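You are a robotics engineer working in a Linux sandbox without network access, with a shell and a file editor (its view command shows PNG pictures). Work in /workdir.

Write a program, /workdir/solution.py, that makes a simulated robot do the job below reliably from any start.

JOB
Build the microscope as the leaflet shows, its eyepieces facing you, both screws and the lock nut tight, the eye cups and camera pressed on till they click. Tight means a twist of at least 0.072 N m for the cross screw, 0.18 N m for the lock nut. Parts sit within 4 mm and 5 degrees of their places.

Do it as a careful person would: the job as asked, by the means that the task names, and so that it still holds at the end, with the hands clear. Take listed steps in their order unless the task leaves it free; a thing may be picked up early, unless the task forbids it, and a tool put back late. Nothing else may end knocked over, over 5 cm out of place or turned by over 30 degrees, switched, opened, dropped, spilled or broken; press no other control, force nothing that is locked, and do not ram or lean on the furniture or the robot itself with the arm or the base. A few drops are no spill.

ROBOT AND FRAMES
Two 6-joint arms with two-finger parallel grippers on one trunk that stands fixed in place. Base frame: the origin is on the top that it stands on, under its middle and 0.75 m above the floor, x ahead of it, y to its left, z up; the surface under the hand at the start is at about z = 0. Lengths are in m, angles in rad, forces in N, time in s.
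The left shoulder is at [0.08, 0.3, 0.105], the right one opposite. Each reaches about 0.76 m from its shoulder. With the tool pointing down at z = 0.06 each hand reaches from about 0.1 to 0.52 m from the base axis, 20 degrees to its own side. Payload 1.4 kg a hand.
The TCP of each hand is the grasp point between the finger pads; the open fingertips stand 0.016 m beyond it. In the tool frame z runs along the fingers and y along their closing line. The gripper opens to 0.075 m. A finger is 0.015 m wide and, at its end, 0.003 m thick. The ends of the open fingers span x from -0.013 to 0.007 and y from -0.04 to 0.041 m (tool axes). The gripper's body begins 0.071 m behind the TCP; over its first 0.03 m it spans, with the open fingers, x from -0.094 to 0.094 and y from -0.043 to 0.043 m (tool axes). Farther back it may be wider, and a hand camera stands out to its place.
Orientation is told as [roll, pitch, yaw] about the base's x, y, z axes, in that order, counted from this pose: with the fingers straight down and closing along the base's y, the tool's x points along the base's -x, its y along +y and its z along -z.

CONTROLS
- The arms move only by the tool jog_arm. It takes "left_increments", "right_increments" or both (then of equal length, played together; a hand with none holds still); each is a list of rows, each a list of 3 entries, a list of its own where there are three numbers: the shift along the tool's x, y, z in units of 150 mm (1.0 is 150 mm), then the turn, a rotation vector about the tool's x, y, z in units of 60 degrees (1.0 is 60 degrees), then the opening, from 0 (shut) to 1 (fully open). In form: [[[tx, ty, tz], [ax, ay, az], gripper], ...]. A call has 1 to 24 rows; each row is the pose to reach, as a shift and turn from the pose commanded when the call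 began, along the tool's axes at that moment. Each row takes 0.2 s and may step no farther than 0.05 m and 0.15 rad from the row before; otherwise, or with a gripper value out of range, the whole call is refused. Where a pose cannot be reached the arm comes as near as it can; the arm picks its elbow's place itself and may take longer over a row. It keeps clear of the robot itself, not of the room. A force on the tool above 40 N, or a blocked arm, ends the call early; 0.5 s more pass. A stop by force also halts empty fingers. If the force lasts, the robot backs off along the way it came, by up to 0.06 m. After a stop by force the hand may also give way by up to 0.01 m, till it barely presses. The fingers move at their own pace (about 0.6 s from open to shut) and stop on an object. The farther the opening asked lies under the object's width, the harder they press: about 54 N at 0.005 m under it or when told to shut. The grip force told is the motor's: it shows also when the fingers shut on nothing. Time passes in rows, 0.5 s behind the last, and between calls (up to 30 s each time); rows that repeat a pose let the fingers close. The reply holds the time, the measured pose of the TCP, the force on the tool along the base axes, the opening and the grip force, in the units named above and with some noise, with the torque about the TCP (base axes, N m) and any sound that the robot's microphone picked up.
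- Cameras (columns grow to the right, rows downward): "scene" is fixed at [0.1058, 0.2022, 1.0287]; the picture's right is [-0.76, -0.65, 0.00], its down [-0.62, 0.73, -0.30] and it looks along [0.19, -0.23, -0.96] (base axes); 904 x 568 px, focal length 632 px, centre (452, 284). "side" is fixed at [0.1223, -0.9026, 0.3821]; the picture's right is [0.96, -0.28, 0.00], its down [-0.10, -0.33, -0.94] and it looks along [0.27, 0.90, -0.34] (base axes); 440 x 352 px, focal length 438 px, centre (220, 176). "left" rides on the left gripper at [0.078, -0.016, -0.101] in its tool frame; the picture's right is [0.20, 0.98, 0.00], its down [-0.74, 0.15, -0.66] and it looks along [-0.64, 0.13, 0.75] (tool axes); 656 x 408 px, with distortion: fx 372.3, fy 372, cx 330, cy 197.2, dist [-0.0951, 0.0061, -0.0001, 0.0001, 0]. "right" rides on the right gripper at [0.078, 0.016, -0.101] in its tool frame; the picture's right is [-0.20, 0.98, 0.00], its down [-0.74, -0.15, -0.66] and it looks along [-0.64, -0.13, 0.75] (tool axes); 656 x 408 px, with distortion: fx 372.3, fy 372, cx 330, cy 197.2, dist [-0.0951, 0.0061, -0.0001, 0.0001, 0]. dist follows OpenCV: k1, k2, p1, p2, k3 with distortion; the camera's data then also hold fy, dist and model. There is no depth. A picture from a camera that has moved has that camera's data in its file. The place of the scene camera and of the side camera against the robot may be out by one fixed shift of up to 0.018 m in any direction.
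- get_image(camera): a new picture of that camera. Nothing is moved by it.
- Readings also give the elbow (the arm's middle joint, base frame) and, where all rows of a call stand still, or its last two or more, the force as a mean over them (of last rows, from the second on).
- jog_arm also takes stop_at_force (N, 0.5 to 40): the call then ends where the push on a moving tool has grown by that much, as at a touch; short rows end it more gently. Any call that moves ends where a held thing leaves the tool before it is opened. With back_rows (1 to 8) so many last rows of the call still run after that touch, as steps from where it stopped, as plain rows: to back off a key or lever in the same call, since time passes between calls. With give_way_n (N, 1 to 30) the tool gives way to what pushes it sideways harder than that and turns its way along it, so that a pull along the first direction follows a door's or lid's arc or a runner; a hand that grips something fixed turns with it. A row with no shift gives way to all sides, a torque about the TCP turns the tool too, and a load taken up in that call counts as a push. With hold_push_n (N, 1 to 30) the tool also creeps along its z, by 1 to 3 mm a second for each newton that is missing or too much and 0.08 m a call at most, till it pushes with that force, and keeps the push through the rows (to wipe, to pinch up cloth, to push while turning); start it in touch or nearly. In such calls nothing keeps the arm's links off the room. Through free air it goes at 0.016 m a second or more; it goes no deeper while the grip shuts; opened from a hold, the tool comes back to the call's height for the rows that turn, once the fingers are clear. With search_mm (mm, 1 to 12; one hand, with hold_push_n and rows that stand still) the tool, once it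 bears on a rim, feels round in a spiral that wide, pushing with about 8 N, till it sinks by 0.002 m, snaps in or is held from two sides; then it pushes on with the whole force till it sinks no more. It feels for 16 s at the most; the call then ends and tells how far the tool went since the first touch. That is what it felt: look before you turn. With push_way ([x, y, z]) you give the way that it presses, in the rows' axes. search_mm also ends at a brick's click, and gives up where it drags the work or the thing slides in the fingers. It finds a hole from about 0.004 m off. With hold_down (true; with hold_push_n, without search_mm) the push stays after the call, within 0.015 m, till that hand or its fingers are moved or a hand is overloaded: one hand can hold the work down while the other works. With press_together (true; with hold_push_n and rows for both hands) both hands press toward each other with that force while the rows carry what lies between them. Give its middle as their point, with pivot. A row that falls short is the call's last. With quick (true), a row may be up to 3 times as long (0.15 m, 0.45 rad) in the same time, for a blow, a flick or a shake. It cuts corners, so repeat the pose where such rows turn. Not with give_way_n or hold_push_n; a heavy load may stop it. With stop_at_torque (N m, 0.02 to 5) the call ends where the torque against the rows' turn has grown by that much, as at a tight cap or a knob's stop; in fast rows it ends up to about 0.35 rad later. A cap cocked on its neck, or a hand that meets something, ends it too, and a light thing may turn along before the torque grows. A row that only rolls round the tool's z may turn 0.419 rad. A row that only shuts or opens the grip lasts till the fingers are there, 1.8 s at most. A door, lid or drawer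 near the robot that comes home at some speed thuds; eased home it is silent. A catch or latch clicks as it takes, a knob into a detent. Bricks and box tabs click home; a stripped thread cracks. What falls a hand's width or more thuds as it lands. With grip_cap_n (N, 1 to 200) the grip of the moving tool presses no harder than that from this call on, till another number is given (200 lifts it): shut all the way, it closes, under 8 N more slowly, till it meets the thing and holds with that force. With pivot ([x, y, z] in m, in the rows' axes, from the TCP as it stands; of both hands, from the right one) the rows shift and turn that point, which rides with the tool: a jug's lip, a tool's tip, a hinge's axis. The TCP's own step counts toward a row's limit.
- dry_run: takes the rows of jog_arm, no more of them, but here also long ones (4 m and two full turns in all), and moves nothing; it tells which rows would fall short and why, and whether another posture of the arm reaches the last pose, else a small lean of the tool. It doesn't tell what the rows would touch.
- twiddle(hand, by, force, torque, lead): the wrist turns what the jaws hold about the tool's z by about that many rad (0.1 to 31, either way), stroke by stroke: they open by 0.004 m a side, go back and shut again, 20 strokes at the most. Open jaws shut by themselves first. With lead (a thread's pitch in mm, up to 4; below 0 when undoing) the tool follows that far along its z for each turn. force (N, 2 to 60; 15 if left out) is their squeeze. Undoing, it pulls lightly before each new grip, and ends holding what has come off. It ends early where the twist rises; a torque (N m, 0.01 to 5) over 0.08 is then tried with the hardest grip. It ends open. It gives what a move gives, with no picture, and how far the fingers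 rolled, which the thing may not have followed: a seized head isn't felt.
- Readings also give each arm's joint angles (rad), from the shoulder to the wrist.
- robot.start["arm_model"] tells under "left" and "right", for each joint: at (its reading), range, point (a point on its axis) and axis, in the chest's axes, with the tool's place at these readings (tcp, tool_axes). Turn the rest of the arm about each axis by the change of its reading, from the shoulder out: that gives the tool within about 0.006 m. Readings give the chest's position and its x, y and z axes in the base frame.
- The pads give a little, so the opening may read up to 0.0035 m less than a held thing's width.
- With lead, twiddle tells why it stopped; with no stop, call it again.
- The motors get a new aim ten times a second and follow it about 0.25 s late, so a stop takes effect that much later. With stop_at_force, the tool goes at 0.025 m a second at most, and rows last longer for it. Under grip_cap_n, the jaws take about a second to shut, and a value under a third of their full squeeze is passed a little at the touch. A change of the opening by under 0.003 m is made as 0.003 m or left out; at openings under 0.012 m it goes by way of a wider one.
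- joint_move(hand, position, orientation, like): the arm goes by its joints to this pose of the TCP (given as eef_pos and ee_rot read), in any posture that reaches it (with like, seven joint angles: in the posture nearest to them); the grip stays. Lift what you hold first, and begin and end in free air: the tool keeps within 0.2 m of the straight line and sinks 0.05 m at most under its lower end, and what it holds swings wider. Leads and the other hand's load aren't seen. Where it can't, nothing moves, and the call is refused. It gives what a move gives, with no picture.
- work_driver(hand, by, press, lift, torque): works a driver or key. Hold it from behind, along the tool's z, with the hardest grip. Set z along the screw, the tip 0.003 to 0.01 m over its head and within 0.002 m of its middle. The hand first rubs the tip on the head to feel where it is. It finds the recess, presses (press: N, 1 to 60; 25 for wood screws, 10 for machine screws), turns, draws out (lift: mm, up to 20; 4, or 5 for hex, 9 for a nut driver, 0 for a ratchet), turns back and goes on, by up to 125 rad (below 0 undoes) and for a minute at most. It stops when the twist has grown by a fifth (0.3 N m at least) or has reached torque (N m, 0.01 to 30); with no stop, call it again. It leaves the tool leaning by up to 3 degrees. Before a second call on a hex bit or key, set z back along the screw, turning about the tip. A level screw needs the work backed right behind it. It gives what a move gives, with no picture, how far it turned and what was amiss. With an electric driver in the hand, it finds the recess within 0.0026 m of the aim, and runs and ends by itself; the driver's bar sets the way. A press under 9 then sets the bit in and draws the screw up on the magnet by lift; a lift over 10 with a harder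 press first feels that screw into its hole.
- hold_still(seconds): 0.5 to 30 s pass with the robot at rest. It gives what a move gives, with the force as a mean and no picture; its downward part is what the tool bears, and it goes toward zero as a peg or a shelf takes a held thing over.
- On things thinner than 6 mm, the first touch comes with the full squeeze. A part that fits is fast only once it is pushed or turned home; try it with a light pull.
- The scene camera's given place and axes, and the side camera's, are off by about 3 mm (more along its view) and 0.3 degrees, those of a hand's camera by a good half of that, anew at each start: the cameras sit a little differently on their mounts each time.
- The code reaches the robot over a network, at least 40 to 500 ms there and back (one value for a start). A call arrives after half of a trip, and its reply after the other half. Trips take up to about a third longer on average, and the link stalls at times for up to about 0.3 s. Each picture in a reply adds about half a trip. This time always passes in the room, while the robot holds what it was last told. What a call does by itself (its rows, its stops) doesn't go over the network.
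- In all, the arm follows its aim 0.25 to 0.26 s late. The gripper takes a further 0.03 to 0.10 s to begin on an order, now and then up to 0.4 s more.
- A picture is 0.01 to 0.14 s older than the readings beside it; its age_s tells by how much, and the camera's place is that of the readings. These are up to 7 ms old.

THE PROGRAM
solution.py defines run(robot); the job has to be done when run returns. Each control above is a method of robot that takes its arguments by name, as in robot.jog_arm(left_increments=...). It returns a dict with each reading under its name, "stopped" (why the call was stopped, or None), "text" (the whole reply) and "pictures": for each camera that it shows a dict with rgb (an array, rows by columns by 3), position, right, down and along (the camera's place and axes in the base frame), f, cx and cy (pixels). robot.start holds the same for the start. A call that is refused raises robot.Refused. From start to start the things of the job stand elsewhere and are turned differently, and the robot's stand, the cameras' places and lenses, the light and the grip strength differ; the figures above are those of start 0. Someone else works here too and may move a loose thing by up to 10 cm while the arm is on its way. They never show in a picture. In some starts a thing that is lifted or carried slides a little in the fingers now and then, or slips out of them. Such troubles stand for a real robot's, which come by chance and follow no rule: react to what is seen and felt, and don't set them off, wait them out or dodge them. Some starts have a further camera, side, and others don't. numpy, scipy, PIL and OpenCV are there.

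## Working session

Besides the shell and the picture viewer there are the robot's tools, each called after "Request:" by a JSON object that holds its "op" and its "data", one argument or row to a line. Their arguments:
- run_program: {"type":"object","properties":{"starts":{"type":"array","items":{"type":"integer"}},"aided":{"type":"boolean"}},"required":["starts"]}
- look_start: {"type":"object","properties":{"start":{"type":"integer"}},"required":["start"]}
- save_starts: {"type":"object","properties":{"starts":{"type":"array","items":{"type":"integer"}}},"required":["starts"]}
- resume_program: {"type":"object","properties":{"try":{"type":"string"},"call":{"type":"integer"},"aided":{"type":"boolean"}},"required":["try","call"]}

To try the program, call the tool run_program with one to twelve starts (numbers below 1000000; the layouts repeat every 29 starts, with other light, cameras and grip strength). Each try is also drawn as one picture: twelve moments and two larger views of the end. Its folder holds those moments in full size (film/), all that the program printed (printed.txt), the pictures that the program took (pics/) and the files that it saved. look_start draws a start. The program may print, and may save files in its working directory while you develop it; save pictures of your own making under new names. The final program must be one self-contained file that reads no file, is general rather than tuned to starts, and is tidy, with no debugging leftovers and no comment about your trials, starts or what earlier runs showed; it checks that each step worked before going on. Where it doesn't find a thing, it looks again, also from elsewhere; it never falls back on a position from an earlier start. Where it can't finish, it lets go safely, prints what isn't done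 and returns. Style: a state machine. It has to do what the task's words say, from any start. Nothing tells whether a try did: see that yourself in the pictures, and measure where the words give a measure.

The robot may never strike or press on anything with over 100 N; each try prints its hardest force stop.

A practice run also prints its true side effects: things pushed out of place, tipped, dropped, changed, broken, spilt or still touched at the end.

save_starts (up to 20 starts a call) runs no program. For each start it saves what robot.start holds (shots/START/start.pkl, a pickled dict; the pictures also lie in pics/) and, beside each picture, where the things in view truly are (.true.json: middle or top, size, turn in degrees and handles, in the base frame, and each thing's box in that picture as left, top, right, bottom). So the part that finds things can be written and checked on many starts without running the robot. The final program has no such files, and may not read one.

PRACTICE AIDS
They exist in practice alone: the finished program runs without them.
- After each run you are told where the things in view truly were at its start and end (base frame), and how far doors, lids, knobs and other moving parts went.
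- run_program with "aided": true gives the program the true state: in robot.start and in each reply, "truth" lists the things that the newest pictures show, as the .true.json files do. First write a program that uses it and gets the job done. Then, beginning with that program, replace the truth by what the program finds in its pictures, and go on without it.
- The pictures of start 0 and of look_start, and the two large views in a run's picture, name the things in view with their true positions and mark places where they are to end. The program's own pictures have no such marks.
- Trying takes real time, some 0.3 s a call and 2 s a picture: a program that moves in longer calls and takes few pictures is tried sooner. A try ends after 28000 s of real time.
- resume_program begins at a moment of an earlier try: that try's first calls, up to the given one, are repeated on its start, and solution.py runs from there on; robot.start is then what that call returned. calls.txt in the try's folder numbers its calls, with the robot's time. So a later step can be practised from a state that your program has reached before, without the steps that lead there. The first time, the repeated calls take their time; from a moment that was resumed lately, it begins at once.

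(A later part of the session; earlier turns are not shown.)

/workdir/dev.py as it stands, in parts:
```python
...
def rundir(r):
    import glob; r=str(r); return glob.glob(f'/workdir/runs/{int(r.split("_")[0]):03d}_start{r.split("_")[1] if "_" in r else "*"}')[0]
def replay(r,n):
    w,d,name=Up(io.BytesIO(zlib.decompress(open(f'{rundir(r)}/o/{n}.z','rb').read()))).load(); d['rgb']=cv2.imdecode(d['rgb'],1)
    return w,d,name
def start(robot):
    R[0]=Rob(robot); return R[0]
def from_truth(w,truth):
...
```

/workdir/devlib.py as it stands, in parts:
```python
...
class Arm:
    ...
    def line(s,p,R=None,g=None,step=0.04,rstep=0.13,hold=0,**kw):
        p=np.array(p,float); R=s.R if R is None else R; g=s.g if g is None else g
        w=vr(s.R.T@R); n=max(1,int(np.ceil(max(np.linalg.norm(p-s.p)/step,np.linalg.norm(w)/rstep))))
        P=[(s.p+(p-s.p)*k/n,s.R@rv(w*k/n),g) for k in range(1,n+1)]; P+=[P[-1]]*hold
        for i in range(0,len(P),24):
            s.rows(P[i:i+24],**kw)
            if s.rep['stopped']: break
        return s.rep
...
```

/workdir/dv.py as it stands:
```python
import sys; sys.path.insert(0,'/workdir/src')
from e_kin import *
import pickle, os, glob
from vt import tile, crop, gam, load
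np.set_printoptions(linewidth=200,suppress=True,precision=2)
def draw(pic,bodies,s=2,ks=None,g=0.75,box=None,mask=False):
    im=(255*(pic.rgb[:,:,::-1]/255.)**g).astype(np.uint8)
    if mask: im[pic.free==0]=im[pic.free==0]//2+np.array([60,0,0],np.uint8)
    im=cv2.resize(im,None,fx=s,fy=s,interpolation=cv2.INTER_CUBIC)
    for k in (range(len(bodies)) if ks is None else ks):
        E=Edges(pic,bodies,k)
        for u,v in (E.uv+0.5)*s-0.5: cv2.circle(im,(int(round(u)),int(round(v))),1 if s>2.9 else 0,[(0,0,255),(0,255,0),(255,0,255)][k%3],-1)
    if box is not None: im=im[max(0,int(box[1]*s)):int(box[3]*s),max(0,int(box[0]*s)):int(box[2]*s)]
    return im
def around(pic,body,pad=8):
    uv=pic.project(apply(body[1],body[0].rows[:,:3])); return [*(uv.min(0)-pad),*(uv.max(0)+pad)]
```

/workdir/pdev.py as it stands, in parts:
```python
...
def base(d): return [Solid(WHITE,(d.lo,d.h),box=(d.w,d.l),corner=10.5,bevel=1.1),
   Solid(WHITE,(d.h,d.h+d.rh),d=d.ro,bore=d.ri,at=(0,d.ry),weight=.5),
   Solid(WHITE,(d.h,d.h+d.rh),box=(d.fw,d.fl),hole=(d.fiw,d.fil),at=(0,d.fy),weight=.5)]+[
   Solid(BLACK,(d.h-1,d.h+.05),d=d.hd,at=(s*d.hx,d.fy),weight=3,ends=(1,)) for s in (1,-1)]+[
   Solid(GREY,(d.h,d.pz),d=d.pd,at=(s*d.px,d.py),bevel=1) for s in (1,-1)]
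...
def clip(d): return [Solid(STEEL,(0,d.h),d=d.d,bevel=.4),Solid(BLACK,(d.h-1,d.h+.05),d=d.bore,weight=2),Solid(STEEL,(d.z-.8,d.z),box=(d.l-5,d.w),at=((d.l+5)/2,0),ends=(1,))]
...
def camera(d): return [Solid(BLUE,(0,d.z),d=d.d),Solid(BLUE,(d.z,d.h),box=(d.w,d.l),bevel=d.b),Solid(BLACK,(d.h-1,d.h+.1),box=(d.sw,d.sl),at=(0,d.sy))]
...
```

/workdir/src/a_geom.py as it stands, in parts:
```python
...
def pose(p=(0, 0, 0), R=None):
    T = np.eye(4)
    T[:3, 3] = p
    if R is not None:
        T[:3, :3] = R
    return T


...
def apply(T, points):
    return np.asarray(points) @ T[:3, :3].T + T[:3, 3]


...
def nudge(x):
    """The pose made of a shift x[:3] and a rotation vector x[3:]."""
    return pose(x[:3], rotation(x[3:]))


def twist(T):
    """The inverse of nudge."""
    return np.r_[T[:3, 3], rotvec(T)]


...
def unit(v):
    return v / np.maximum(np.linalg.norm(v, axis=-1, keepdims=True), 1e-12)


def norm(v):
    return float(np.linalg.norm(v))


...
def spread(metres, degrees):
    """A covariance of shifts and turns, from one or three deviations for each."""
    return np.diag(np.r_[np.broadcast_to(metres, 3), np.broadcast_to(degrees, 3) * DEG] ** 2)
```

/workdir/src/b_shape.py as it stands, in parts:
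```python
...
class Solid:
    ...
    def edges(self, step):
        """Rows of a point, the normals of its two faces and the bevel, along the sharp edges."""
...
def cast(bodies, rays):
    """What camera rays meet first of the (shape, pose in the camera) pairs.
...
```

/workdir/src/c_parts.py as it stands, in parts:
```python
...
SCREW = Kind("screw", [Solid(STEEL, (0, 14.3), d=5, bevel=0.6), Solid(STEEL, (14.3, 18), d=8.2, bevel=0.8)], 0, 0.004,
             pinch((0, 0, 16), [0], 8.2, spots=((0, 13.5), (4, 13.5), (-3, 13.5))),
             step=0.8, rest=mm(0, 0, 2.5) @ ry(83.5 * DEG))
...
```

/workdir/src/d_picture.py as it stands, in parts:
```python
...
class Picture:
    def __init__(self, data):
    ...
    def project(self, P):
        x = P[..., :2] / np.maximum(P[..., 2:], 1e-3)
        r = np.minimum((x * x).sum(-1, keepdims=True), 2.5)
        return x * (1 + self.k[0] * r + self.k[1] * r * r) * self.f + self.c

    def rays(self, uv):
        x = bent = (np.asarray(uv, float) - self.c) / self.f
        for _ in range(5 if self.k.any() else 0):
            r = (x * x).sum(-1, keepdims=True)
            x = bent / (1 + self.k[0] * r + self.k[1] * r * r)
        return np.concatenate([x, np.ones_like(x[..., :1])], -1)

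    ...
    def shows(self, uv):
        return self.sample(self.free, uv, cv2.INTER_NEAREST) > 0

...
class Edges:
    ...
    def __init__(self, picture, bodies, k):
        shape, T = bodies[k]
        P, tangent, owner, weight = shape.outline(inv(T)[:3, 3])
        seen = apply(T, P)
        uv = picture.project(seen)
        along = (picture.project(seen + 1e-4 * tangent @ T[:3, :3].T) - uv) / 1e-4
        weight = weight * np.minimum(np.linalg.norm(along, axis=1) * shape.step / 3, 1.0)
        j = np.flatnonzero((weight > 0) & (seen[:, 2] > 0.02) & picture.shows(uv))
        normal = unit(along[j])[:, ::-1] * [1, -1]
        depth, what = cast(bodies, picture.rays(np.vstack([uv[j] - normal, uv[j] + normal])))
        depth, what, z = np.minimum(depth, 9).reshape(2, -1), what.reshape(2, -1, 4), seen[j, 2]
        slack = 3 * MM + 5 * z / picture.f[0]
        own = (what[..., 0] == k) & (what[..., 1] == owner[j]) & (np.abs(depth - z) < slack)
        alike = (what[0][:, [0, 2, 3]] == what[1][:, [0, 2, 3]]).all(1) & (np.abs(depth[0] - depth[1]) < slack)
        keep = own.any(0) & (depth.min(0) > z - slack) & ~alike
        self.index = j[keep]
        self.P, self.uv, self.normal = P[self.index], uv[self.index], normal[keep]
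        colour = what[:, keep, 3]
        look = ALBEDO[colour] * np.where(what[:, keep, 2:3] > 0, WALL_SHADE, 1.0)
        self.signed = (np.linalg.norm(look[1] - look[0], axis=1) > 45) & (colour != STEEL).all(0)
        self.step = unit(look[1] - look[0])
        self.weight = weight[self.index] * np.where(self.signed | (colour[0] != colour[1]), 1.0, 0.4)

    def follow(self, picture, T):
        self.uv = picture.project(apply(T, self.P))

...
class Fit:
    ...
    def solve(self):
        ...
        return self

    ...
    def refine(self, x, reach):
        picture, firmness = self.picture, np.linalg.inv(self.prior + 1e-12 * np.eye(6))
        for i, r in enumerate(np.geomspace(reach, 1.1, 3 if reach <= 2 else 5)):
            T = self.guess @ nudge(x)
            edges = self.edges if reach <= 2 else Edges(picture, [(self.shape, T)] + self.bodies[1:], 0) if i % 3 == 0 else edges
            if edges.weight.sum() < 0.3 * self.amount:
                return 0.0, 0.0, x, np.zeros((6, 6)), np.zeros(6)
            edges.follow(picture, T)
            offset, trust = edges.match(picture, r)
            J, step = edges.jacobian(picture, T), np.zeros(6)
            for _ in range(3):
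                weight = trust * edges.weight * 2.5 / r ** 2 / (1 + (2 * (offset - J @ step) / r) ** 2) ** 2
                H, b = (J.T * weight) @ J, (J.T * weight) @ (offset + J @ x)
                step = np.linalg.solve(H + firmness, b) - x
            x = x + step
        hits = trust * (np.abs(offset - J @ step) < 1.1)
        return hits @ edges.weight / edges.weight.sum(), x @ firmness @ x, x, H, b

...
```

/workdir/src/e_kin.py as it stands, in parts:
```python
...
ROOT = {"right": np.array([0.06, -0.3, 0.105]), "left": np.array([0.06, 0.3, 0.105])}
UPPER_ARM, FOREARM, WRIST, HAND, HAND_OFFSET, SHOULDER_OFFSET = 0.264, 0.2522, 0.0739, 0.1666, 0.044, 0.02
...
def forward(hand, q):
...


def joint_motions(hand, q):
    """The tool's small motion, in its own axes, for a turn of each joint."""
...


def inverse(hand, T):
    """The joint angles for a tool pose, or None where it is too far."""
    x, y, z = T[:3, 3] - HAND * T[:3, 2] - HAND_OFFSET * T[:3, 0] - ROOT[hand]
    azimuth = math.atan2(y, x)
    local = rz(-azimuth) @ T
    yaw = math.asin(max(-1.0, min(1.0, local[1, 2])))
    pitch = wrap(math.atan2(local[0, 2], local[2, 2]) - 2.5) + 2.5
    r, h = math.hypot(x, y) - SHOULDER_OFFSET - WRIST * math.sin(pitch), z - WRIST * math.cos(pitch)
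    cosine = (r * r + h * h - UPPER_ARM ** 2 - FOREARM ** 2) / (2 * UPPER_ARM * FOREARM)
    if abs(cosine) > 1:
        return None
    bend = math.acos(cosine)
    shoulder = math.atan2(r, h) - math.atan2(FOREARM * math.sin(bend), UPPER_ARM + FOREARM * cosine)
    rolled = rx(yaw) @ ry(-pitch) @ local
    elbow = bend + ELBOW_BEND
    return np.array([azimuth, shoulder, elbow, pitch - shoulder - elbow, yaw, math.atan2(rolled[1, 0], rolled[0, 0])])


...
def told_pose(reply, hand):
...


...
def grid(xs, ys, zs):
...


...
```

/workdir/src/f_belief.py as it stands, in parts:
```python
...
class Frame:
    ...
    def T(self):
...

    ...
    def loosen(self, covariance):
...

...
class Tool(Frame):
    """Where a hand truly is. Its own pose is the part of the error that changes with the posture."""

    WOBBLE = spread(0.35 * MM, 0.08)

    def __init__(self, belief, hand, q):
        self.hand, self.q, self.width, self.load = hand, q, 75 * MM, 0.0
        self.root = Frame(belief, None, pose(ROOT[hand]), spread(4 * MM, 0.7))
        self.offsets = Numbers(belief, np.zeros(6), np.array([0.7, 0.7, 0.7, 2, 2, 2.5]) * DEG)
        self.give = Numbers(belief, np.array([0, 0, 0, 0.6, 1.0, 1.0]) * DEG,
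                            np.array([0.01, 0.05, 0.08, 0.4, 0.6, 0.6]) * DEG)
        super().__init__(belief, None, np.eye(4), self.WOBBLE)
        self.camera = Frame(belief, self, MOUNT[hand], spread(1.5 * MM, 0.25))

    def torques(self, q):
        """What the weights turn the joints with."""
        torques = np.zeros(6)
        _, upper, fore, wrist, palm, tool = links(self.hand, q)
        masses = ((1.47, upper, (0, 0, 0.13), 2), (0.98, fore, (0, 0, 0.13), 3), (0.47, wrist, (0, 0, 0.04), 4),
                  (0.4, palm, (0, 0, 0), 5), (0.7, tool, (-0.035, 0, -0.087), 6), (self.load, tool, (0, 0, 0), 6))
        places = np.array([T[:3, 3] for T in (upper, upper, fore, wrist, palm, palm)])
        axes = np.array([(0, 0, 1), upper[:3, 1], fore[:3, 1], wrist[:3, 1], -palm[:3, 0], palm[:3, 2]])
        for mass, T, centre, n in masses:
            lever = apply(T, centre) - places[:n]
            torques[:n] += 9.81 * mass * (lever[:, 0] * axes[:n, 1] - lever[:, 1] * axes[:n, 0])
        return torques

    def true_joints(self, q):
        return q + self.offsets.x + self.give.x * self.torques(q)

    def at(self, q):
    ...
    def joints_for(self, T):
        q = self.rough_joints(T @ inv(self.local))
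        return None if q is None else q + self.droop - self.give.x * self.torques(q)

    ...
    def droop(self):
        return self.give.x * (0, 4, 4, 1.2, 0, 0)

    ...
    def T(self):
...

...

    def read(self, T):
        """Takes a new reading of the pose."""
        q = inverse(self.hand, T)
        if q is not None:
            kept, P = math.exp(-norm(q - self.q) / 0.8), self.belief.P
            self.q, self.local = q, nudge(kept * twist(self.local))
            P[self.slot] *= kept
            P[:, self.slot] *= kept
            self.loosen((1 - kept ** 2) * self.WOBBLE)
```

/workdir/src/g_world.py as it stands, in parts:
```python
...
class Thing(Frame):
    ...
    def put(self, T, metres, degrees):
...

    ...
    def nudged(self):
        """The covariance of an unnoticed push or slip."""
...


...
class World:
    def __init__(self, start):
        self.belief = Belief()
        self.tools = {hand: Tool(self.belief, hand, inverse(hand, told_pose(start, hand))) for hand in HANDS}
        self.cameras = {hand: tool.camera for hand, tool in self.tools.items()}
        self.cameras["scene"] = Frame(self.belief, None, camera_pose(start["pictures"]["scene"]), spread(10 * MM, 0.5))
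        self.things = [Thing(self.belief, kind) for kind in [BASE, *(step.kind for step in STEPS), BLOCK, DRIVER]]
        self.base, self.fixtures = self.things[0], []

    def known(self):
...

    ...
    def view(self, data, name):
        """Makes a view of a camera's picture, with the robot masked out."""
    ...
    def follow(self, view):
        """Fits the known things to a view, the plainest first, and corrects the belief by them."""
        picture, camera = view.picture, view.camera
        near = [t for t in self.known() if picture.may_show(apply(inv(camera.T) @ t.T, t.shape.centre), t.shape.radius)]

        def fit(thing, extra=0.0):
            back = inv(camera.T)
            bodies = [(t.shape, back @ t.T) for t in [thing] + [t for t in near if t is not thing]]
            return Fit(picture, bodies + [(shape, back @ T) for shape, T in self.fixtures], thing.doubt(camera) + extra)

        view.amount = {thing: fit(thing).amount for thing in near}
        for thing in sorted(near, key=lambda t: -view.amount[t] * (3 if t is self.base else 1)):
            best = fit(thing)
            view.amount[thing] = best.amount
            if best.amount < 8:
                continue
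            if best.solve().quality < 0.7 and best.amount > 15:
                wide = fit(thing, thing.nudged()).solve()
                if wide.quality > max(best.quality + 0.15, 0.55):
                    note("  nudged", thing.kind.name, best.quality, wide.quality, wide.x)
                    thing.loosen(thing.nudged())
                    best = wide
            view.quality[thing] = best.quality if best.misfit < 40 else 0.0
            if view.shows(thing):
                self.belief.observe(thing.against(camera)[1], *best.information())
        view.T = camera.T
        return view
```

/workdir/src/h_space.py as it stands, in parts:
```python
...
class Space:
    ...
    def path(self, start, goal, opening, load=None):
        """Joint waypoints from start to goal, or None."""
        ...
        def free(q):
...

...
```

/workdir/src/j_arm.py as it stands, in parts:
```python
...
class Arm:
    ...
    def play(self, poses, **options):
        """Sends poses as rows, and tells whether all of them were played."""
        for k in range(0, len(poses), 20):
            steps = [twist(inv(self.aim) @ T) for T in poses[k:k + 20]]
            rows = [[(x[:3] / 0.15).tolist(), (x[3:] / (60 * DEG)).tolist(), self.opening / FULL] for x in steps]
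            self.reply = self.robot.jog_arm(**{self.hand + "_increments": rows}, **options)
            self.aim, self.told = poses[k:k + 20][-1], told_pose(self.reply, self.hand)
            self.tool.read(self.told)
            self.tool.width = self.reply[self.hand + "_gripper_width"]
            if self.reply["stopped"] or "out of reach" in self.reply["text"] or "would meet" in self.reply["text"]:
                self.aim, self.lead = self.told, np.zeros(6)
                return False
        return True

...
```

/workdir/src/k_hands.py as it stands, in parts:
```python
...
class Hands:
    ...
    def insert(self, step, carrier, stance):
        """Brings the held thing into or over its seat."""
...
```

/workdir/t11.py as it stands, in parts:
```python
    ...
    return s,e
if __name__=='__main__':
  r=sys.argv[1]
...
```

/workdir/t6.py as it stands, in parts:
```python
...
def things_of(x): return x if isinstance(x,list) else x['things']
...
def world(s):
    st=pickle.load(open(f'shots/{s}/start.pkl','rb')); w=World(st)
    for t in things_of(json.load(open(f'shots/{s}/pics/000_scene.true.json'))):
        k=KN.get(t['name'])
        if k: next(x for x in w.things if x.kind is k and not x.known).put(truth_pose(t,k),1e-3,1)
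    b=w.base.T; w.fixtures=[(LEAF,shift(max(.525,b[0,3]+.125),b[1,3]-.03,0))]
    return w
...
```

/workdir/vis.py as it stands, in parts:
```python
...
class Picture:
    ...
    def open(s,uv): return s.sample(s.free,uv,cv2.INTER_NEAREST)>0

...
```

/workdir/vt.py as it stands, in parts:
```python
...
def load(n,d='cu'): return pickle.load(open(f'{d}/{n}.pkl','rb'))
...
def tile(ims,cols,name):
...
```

```bash
cd /workdir
python3 - <<'E'
def sub(f,a,b,n=1):
    s=open(f).read(); assert a in s,(f,a); open(f,'w').write(s.replace(a,b,n))
f='/workdir/src/f_belief.py'
sub(f,'''    WOBBLE = spread(0.35 * MM, 0.08)

''','''    PLAY = 0.12 * DEG

''')
sub(f,'''        self.hand, self.q, self.width, self.load = hand, q, 75 * MM, 0.0
''','''        self.hand, self.q, self.width, self.load, self.slack = hand, q, 75 * MM, 0.0, 0.0
''')
sub(f,'''np.array([0, 0, 0, 0.6, 1.0, 1.0]) * DEG,
                            np.array([0.01, 0.05, 0.08, 0.4, 0.6, 0.6]) * DEG)
        super().__init__(belief, None, np.eye(4), self.WOBBLE)''','''np.array([0, 0.03, 0.02, 0.4, 0.55, 0.6]) * DEG,
                            np.array([0.01, 0.04, 0.06, 0.25, 0.3, 0.3]) * DEG)
        super().__init__(belief, None, np.eye(4), self.wobble())''')
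sub(f,'''    def torques(self, q):''','''    def wobble(self, degrees=(0.05, 0.04, 0.04, 0.08, 0.09, 0.08), metres=0.2 * MM):
        J = joint_motions(self.hand, self.q) * degrees * DEG
        return J @ J.T + spread(metres, 0.0)

    def torques(self, q):''')
sub(f,'''    def true_joints(self, q):
        return q + self.offsets.x + self.give.x * self.torques(q)
''','''    def sag(self, q):
        """How far the links lie off their motors, by weight and by the play in the gears."""
        torques = self.torques(q)
        return self.give.x * torques + self.PLAY * np.tanh(torques / 0.1) + (self.slack, 0, 0, 0, 0, 0)

    def true_joints(self, q):
        return q + self.offsets.x + self.sag(q)
''')
sub(f,'q + self.droop - self.give.x * self.torques(q)','q + self.droop - self.sag(q)')
sub(f,'return self.give.x * (0, 4, 4, 1.2, 0, 0)','return self.give.x * (0, 4, 4, 0.5, 0, 0) + self.PLAY * np.array([0, 1, 1, 1, 0, 0])')
a=open(f).read(); i=a.index('    def read(self, T):')
open(f,'w').write(a[:i]+'''    def read(self, T, swing=0.0):
        """Takes a new reading of the pose. swing is the first joint's last clear turn, where that is known."""
        q = inverse(self.hand, T)
        if q is None:
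            return
        swing = swing or q[0] - self.q[0]
        kept, P = math.exp(-norm(q - self.q) / 0.5), self.belief.P
        self.q, self.local = q, nudge(kept * twist(self.local))
        slack, self.slack = self.slack, float(np.clip(self.slack - swing, -self.PLAY, self.PLAY))
        P[self.slot] *= kept
        P[:, self.slot] *= kept
        self.loosen((1 - kept ** 2) * self.wobble() + self.wobble(np.eye(6)[0] * 0.2 * abs(slack - self.slack) / DEG, 0))
''')
f='/workdir/src/j_arm.py'
sub(f,'''            self.aim, self.told = poses[k:k + 20][-1], told_pose(self.reply, self.hand)
            self.tool.read(self.told)
''','''            azimuths = np.array([wrist_azimuth(self.hand, T) for T in poses[k:k + 20]])
            swings = [a for a in azimuths[-1] - azimuths if abs(a) > 0.6 * DEG]
            self.aim, self.told = poses[k:k + 20][-1], told_pose(self.reply, self.hand)
            self.tool.read(self.told, swings[-1] if swings else 0.0)
''')
f='/workdir/src/e_kin.py'
sub(f,'''def inverse(hand, T):
    """The joint angles for a tool pose, or None where it is too far."""
    x, y, z = T[:3, 3] - HAND * T[:3, 2] - HAND_OFFSET * T[:3, 0] - ROOT[hand]
''','''def wrist_place(hand, T):
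    return T[:3, 3] - HAND * T[:3, 2] - HAND_OFFSET * T[:3, 0] - ROOT[hand]


def wrist_azimuth(hand, T):
    return math.atan2(*wrist_place(hand, T)[1::-1])


def inverse(hand, T):
    """The joint angles for a tool pose, or None where it is too far."""
    x, y, z = wrist_place(hand, T)
''')
f='/workdir/src/d_picture.py'
sub(f,'''        self.weight = weight[self.index] * np.where(self.signed | (colour[0] != colour[1]), 1.0, 0.4)
''','''        self.plain = np.where(colour[0] != colour[1], 1.0, np.where(self.signed, 0.5, 0.25))
        self.weight = weight[self.index] * np.where(self.signed | (colour[0] != colour[1]), 1.0, 0.4)
''')
sub(f,'''        hits = trust * (np.abs(offset - J @ step) < 1.1)
        return hits @ edges.weight / edges.weight.sum(),''','''        hits, counts = trust * (np.abs(offset - J @ step) < 1.1), edges.weight * edges.plain
        return hits @ counts / counts.sum(),''')
f='/workdir/src/g_world.py'
sub(f,'''                    thing.loosen(thing.nudged())
''','''                    thing.loosen(thing.nudged())
                    if camera.parent and not any(view.shows(t) and t.parent is not camera.parent for t in near):
                        camera.parent.loosen(6 * camera.parent.wobble())
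''')
E
cat > t13.py <<'E'
# replays the calibration looks through the filter
from dev import *
import g_world; cnt=[0]
g_world.note=lambda *a:cnt.__setitem__(0,cnt[0]+1)
r=sys.argv[1]; L=pickle.load(open(rundir(r)+'/L.pkl','rb')); st=pickle.load(open(f'shots/{r.split("_")[1]}/start.pkl','rb')); w0=replay(r,L[0][0])[0]
w=World(st); w.tools['left'].q=PARK['left']; w.fixtures=w0.fixtures; Q={}
for t,t0 in zip(w.things,w0.things):
    if t0.known: t.put(t0.T,1.5*MM,1.5 if t.kind.folds or t.kind is SCREW else .1)
for rec in L:
    d=replay(r,rec[0])[1]; w.tools['right'].read(forward('right',rec[3])); v=w.follow(w.view(d,'right'))
    for t,q in v.quality.items():
        if v.amount[t]>20: Q.setdefault(t.kind.name,[]).append(q)
print(r,'nudged',cnt,' '.join(f'{k[-6:]}:{np.percentile(v,10):.2f}/{np.median(v):.2f}' for k,v in Q.items()))
E
export OMP_NUM_THREADS=1; (python3 t13.py 14_0 & python3 t13.py 14_5; wait)
```

```text
14_5 nudged [12] r head:0.68/0.76 epiece:0.71/0.78 screw:0.49/0.60 base:0.76/0.86 barrel:0.79/0.86 g lamp:0.69/0.79 e clip:0.67/0.81 us arm:0.63/0.76 column:0.60/0.72 spacer:0.63/0.81 e disc:0.97/0.97 a tube:0.83/0.86 spacer:0.65/0.75
14_0 nudged [28] base:0.76/0.86 r head:0.62/0.69 barrel:0.78/0.88 epiece:0.59/0.66 a tube:0.55/0.67 screw:0.45/0.57 g lamp:0.69/0.78 us arm:0.60/0.67 spacer:0.54/0.85 column:0.55/0.76 spacer:0.72/0.78 e disc:0.92/0.96 e clip:0.68/0.80
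```

```bash
cd /workdir; python3 - <<'E'
import cv2
from vt import tile
tile([cv2.resize(cv2.imread(f'shots/{s}/pics/000_scene.png'),None,fx=.52,fy=.52,interpolation=cv2.INTER_AREA) for s in (1,2,7,11,14,17,23,26,33)],3,'v/a.png')
E
```

```text
(no output)
```

View /workdir/v/a.png

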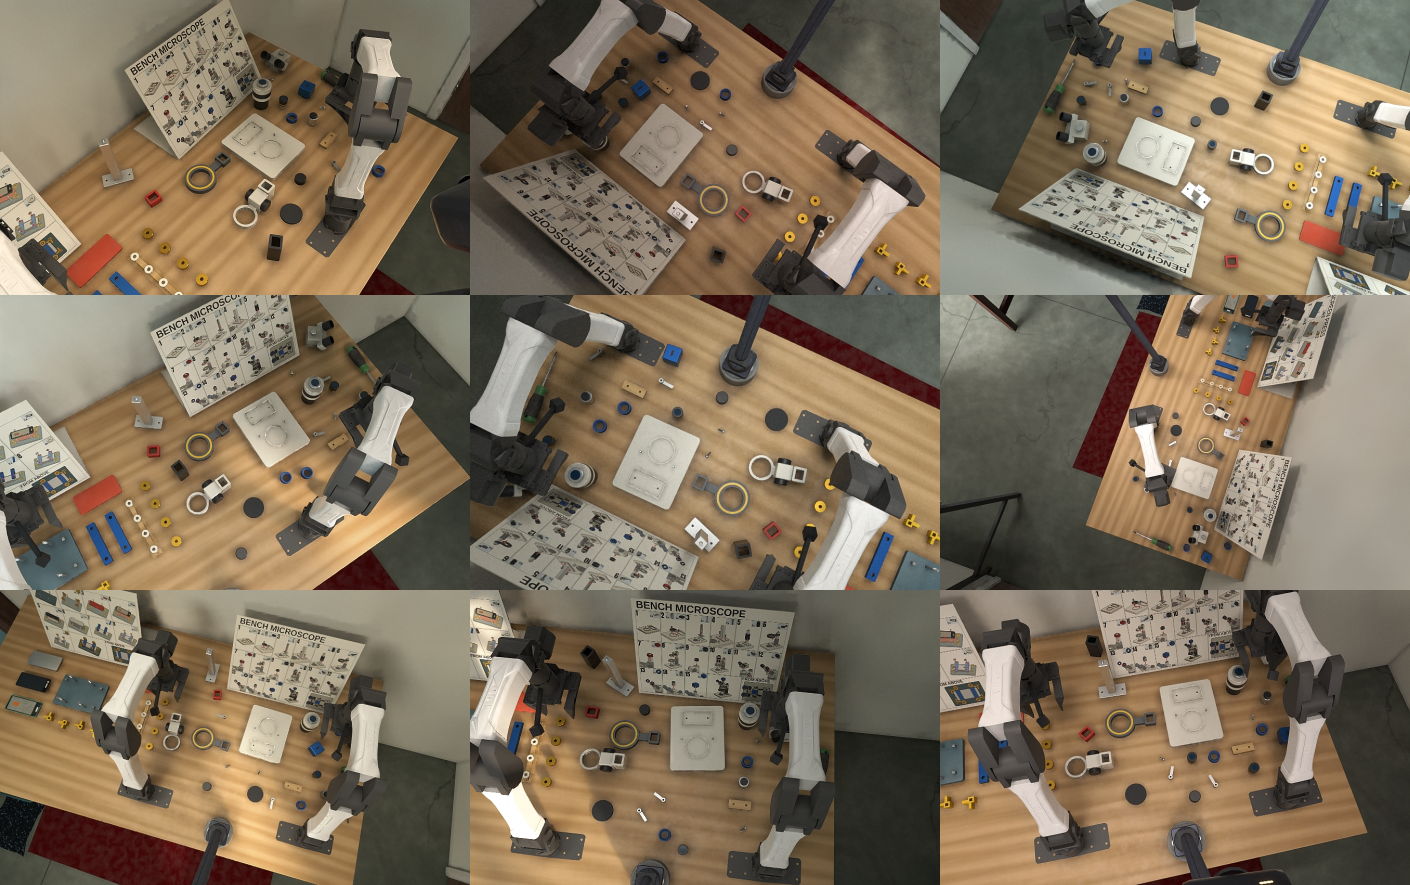

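```bash
cd /workdir; cat > t14.py <<'E'
from dev import *
import g_world; g_world.note=lambda *a:0
def scene(s):
    st=pickle.load(open(f'shots/{s}/start.pkl','rb')); w=World(st); from_truth(w,things_of(json.load(open(f'shots/{s}/pics/000_scene.true.json'))))
    for t in w.known(): t.put(t.T,.5*MM,.5)
    return w,w.follow(w.view(st['pictures']['scene'],'scene'))
if __name__=='__main__':
    ims=[]
    for s in (4,33,1,30):
        w,v=scene(s); im=v.picture.rgb[:,:,::-1].copy(); b=w.base.T
        uv=v.picture.project(apply(inv(v.T),[(x,b[1,3]+y,z) for x,z in((.5,0),(.72,.28)) for y in(-.3,.25)])); lo=np.maximum(uv.min(0),0).astype(int); hi=uv.max(0).astype(int)
        for x in range(0,904,50): cv2.line(im,(x,0),(x,568),(255,255,0),1) if 0 else None
        c=im[lo[1]:hi[1],lo[0]:hi[0]]; print(s,lo,c.shape); ims.append(c)
    tile(ims,2,'v/a.png') if 0 else __import__('vt').tile(ims,2,'v/a.png')
E
python3 t14.py
```

```text
4 [196   0] (219, 384, 3)
33 [251   0] (192, 390, 3)
1 [181   0] (338, 362, 3)
30 [224 148] (309, 228, 3)
```

View /workdir/v/a.png

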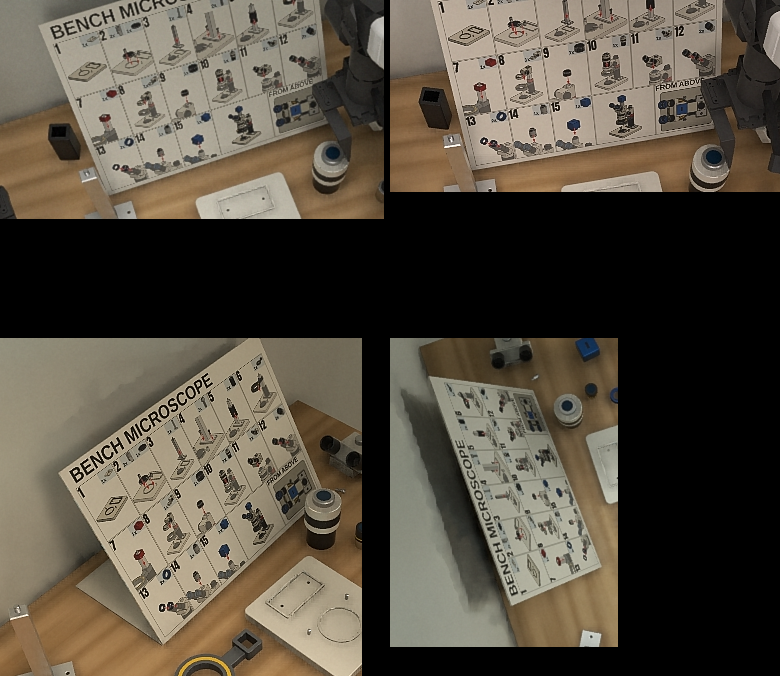

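```bash
cd /workdir; cat > /tmp/t.py <<'E'
import sys; sys.path.insert(0,'/workdir')
from t14 import *
np.set_printoptions(precision=3)
(w1,a),(w2,b)=scene(1),scene(30)
def ray(v,uv): return v.T[:3,3],unit(v.T[:3,:3]@v.picture.rays(np.array(uv,float)))
def tri(p,q):
    A=np.zeros((3,3));B=np.zeros(3)
    for o,d in (ray(a,np.add(p,(181,0))),ray(b,np.add(q,(224,148)))): M=np.eye(3)-np.outer(d,d); A+=M;B+=M@o
    return np.linalg.solve(A,B)
def tab(v,uv): o,d=ray(v,uv); return o-d*o[2]/d[2]
print('BL',tri((164,304),(211,230)),'TL',tri((60,134),(121,266)),'TR',tri((261,0),(40,39)),'BR',tab(b,(143+224,54+148)),'foot',tab(a,(76+181,250)),w1.base.T[:2,3])
E
python3 /tmp/t.py
```

```text
BL [ 0.519 -0.18   0.011] TL [ 0.67  -0.179  0.264] TR [ 0.68  -0.602  0.251] BR [ 0.532 -0.597  0.   ] foot [ 0.709 -0.174  0.   ] [ 0.361 -0.376]
```

```bash
cd /workdir; cat > t15.py <<'E'
from t14 import *
np.set_printoptions(precision=2)
S={}; W=[]
def feats(pic):
    g=np.log(pic.image+10); return np.stack([g.mean(-1),g[...,0]-g[...,1],g[...,1]-g[...,2]],-1)
def one(w,v):
    pic=v.picture; F=feats(pic); back=inv(v.T); uv=grid(np.arange(3,pic.free.shape[1]-3,2),np.arange(3,pic.free.shape[0]-3,2),0)[:,:2]; uv=uv[pic.shows(uv)]
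    rays=pic.rays(uv); seen=[t for t in v.amount if v.shows(t)]; d,what=cast([(t.shape,back@t.T) for t in seen],rays)
    f=F[uv[:,1],uv[:,0]]; D=rays@v.T[:3,:3].T; P=v.T[:3,3]-D*v.T[2,3]/D[:,2:]; tb=(what[:,0]<0)&(P[:,0]>.05)&(P[:,0]<.5)&(P[:,1]>-.5)&(P[:,1]<.3)&(D[:,2]<0)
    if tb.sum()<500: return
    m=np.median(f[tb],0); W.append(m); S.setdefault('wood',[]).append((f[tb]-m)[::20])
    for c in set(what[:,3])-{0}:
        for top in (0,1): S.setdefault((c,top),[]).append((f[(what[:,3]==c)&((what[:,2]==0)==top)]-m))
for s in range(0,40,2): one(*scene(s))
print('scene wood',np.percentile(W,[0,50,100],axis=0).T); W.clear()
for r in ('14_0','14_5'):
    for rec in pickle.load(open(rundir(r)+'/L.pkl','rb'))[::12]:
        w,d,n=replay(r,rec[0]); one(w,w.follow(w.view(d,n)))
print('hand wood',np.percentile(W,[0,50,100],axis=0).T)
N='WOOD WHITE BLACK GREY STEEL RED BLUE YELLOW LENS GREEN PINE'.split()
for k in sorted(S,key=str):
    x=np.vstack(S[k]); 
    if len(x): print(k if k=='wood' else (N[k[0]],k[1]),len(x),*np.percentile(x,[5,20,50,80,95],axis=0).T)
E
python3 t15.py
```

```text
Traceback (most recent call last):
  File "/workdir/t15.py", line 14, in <module>
    for s in range(0,40,2): one(*scene(s))
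                            ~~~^^^^^^^^^^^
  File "/workdir/t15.py", line 7, in one
    pic=v.picture; F=feats(pic); back=inv(v.T); uv=grid(np.arange(3,pic.free.shape[1]-3,2),np.arange(3,pic.free.shape[0]-3,2),0)[:,:2]; uv=uv[pic.shows(uv)]
                                                                                                                                              ~~~~~~~~~^^^^
  File "/workdir/src/d_picture.py", line 41, in shows
    return self.sample(self.free, uv, cv2.INTER_NEAREST) > 0
           ~~~~~~~~~~~^^^^^^^^^^^^^^^^^^^^^^^^^^^^^^^^^^
  File "/workdir/src/d_picture.py", line 37, in sample
    return self.sample(image, uv[None], how)[0] if len(uv) else image[0, :0]
           ~~~~~~~~~~~^^^^^^^^^^^^^^^^^^^^^^
  File "/workdir/src/d_picture.py", line 38, in sample
    return cv2.remap(image, uv[..., 0], uv[..., 1], how)
           ~~~~~~~~~^^^^^^^^^^^^^^^^^^^^^^^^^^^^^^^^^^^^
cv2.error: OpenCV(4.12.0) /io/opencv/modules/imgproc/src/imgwarp.cpp:1713: error: (-215:Assertion failed) dst.cols < SHRT_MAX && dst.rows < SHRT_MAX && src.cols < SHRT_MAX && src.rows < SHRT_MAX in function 'remap'
```

```bash
cd /workdir; sed -i 's/uv=uv\[pic.shows(uv)\]/uv=uv[pic.free[uv[:,1],uv[:,0]]>0]/' t15.py; python3 t15.py
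```

```text
scene wood [[4.68 4.83 5.23]
 [0.16 0.21 0.31]
 [0.25 0.31 0.42]]Traceback (most recent call last):
  File "/workdir/t15.py", line 18, in <module>
    w,d,n=replay(r,rec[0]); one(w,w.follow(w.view(d,n)))
                                           ~~~~~~^^^^^
  File "/workdir/dev.py", line 52, in view
    return _view(w,data,name)
  File "/workdir/src/g_world.py", line 82, in view
    back = inv(camera.T)
               ^^^^^^^^
  File "/workdir/src/f_belief.py", line 51, in T
    return self.local if self.parent is None else self.parent.T @ self.local
                                                  ^^^^^^^^^^^^^
  File "/workdir/src/f_belief.py", line 159, in T
    return self.at(self.q)
           ~~~~~~~^^^^^^^^
  File "/workdir/src/f_belief.py", line 133, in at
    return self.root.T @ pose(-ROOT[self.hand]) @ forward(self.hand, self.true_joints(q)) @ self.local
                                                                     ~~~~~~~~~~~~~~~~^^^
  File "/workdir/src/f_belief.py", line 130, in true_joints
    return q + self.offsets.x + self.sag(q)
                                ~~~~~~~~^^^
  File "/workdir/src/f_belief.py", line 127, in sag
    return self.give.x * torques + self.PLAY * np.tanh(torques / 0.1) + (self.slack, 0, 0, 0, 0, 0)
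                                                                         ^^^^^^^^^^
AttributeError: 'Tool' object has no attribute 'slack'
```

```bash
cd /workdir; echo "Tool.slack=0.0" >> dev.py; python3 t15.py
```

```text
scene wood [[4.68 4.83 5.23]
 [0.16 0.21 0.31]
 [0.25 0.31 0.42]]
hand wood [[4.58 5.03 5.15]
 [0.14 0.16 0.27]
 [0.27 0.33 0.42]]
('WHITE', 0) 23154 [-0.8  -0.49 -0.21  0.05  0.3 ] [-0.18 -0.16 -0.1  -0.05 -0.01] [-0.24 -0.21 -0.14 -0.07 -0.02]
('WHITE', 1) 240072 [-0.16  0.1   0.31  0.43  0.57] [-0.2  -0.18 -0.17 -0.16 -0.15] [-0.27 -0.25 -0.23 -0.21 -0.19]
('BLACK', 0) 19771 [-1.69 -1.36 -1.1  -0.79 -0.46] [-0.2  -0.17 -0.06  0.    0.05] [-0.28 -0.23 -0.11 -0.    0.08]
('BLACK', 1) 13376 [-1.21 -0.94 -0.69 -0.54 -0.3 ] [-0.22 -0.2  -0.18 -0.09 -0.02] [-0.33 -0.3  -0.27 -0.16 -0.06]
('GREY', 0) 9704 [-1.45 -1.12 -0.8  -0.5  -0.21] [-0.19 -0.16 -0.1  -0.03  0.01] [-0.3  -0.26 -0.19 -0.08 -0.02]
('GREY', 1) 20707 [-0.57 -0.36 -0.22 -0.11  0.03] [-0.22 -0.2  -0.18 -0.11 -0.07] [-0.33 -0.29 -0.26 -0.14  0.09]
('STEEL', 0) 13076 [-0.67 -0.41 -0.19 -0.01  0.15] [-0.17 -0.14 -0.07 -0.    0.03] [-0.25 -0.2  -0.11 -0.01  0.05]
('STEEL', 1) 13124 [-0.35 -0.09  0.21  0.46  0.67] [-0.22 -0.2  -0.18 -0.16 -0.12] [-0.32 -0.28 -0.26 -0.23 -0.18]
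('RED', 0) 1193 [-1.48 -1.2  -0.91 -0.61 -0.38] [0.19 0.42 0.71 0.85 1.  ] [-0.18 -0.12 -0.04  0.03  0.09]
('RED', 1) 1109 [-0.65 -0.52 -0.33 -0.17 -0.08] [0.3  0.41 0.53 0.65 0.75] [-0.22 -0.2  -0.17 -0.12 -0.05]
('YELLOW', 0) 326 [-1.   -0.85 -0.67 -0.44  0.  ] [-0.06 -0.    0.04  0.08  0.11] [0.01 0.11 0.23 0.39 0.45]
('YELLOW', 1) 5431 [-0.24  0.01  0.13  0.24  0.33] [-0.11 -0.07 -0.04 -0.02  0.01] [0.06 0.16 0.33 0.54 0.76]
('LENS', 0) 18 [-0.93 -0.89 -0.68 -0.22  0.07] [-0.34 -0.31 -0.28 -0.23 -0.19] [-0.47 -0.4  -0.36 -0.33 -0.3 ]
('LENS', 1) 3858 [-1.18 -1.02 -0.89 -0.61  0.13] [-0.81 -0.58 -0.43 -0.29 -0.21] [-0.63 -0.56 -0.48 -0.38 -0.32]
wood 39526 [-0.57 -0.23 -0.    0.15  0.27] [-0.16 -0.02  0.    0.02  0.03] [-0.21 -0.04  0.    0.03  0.06]
```

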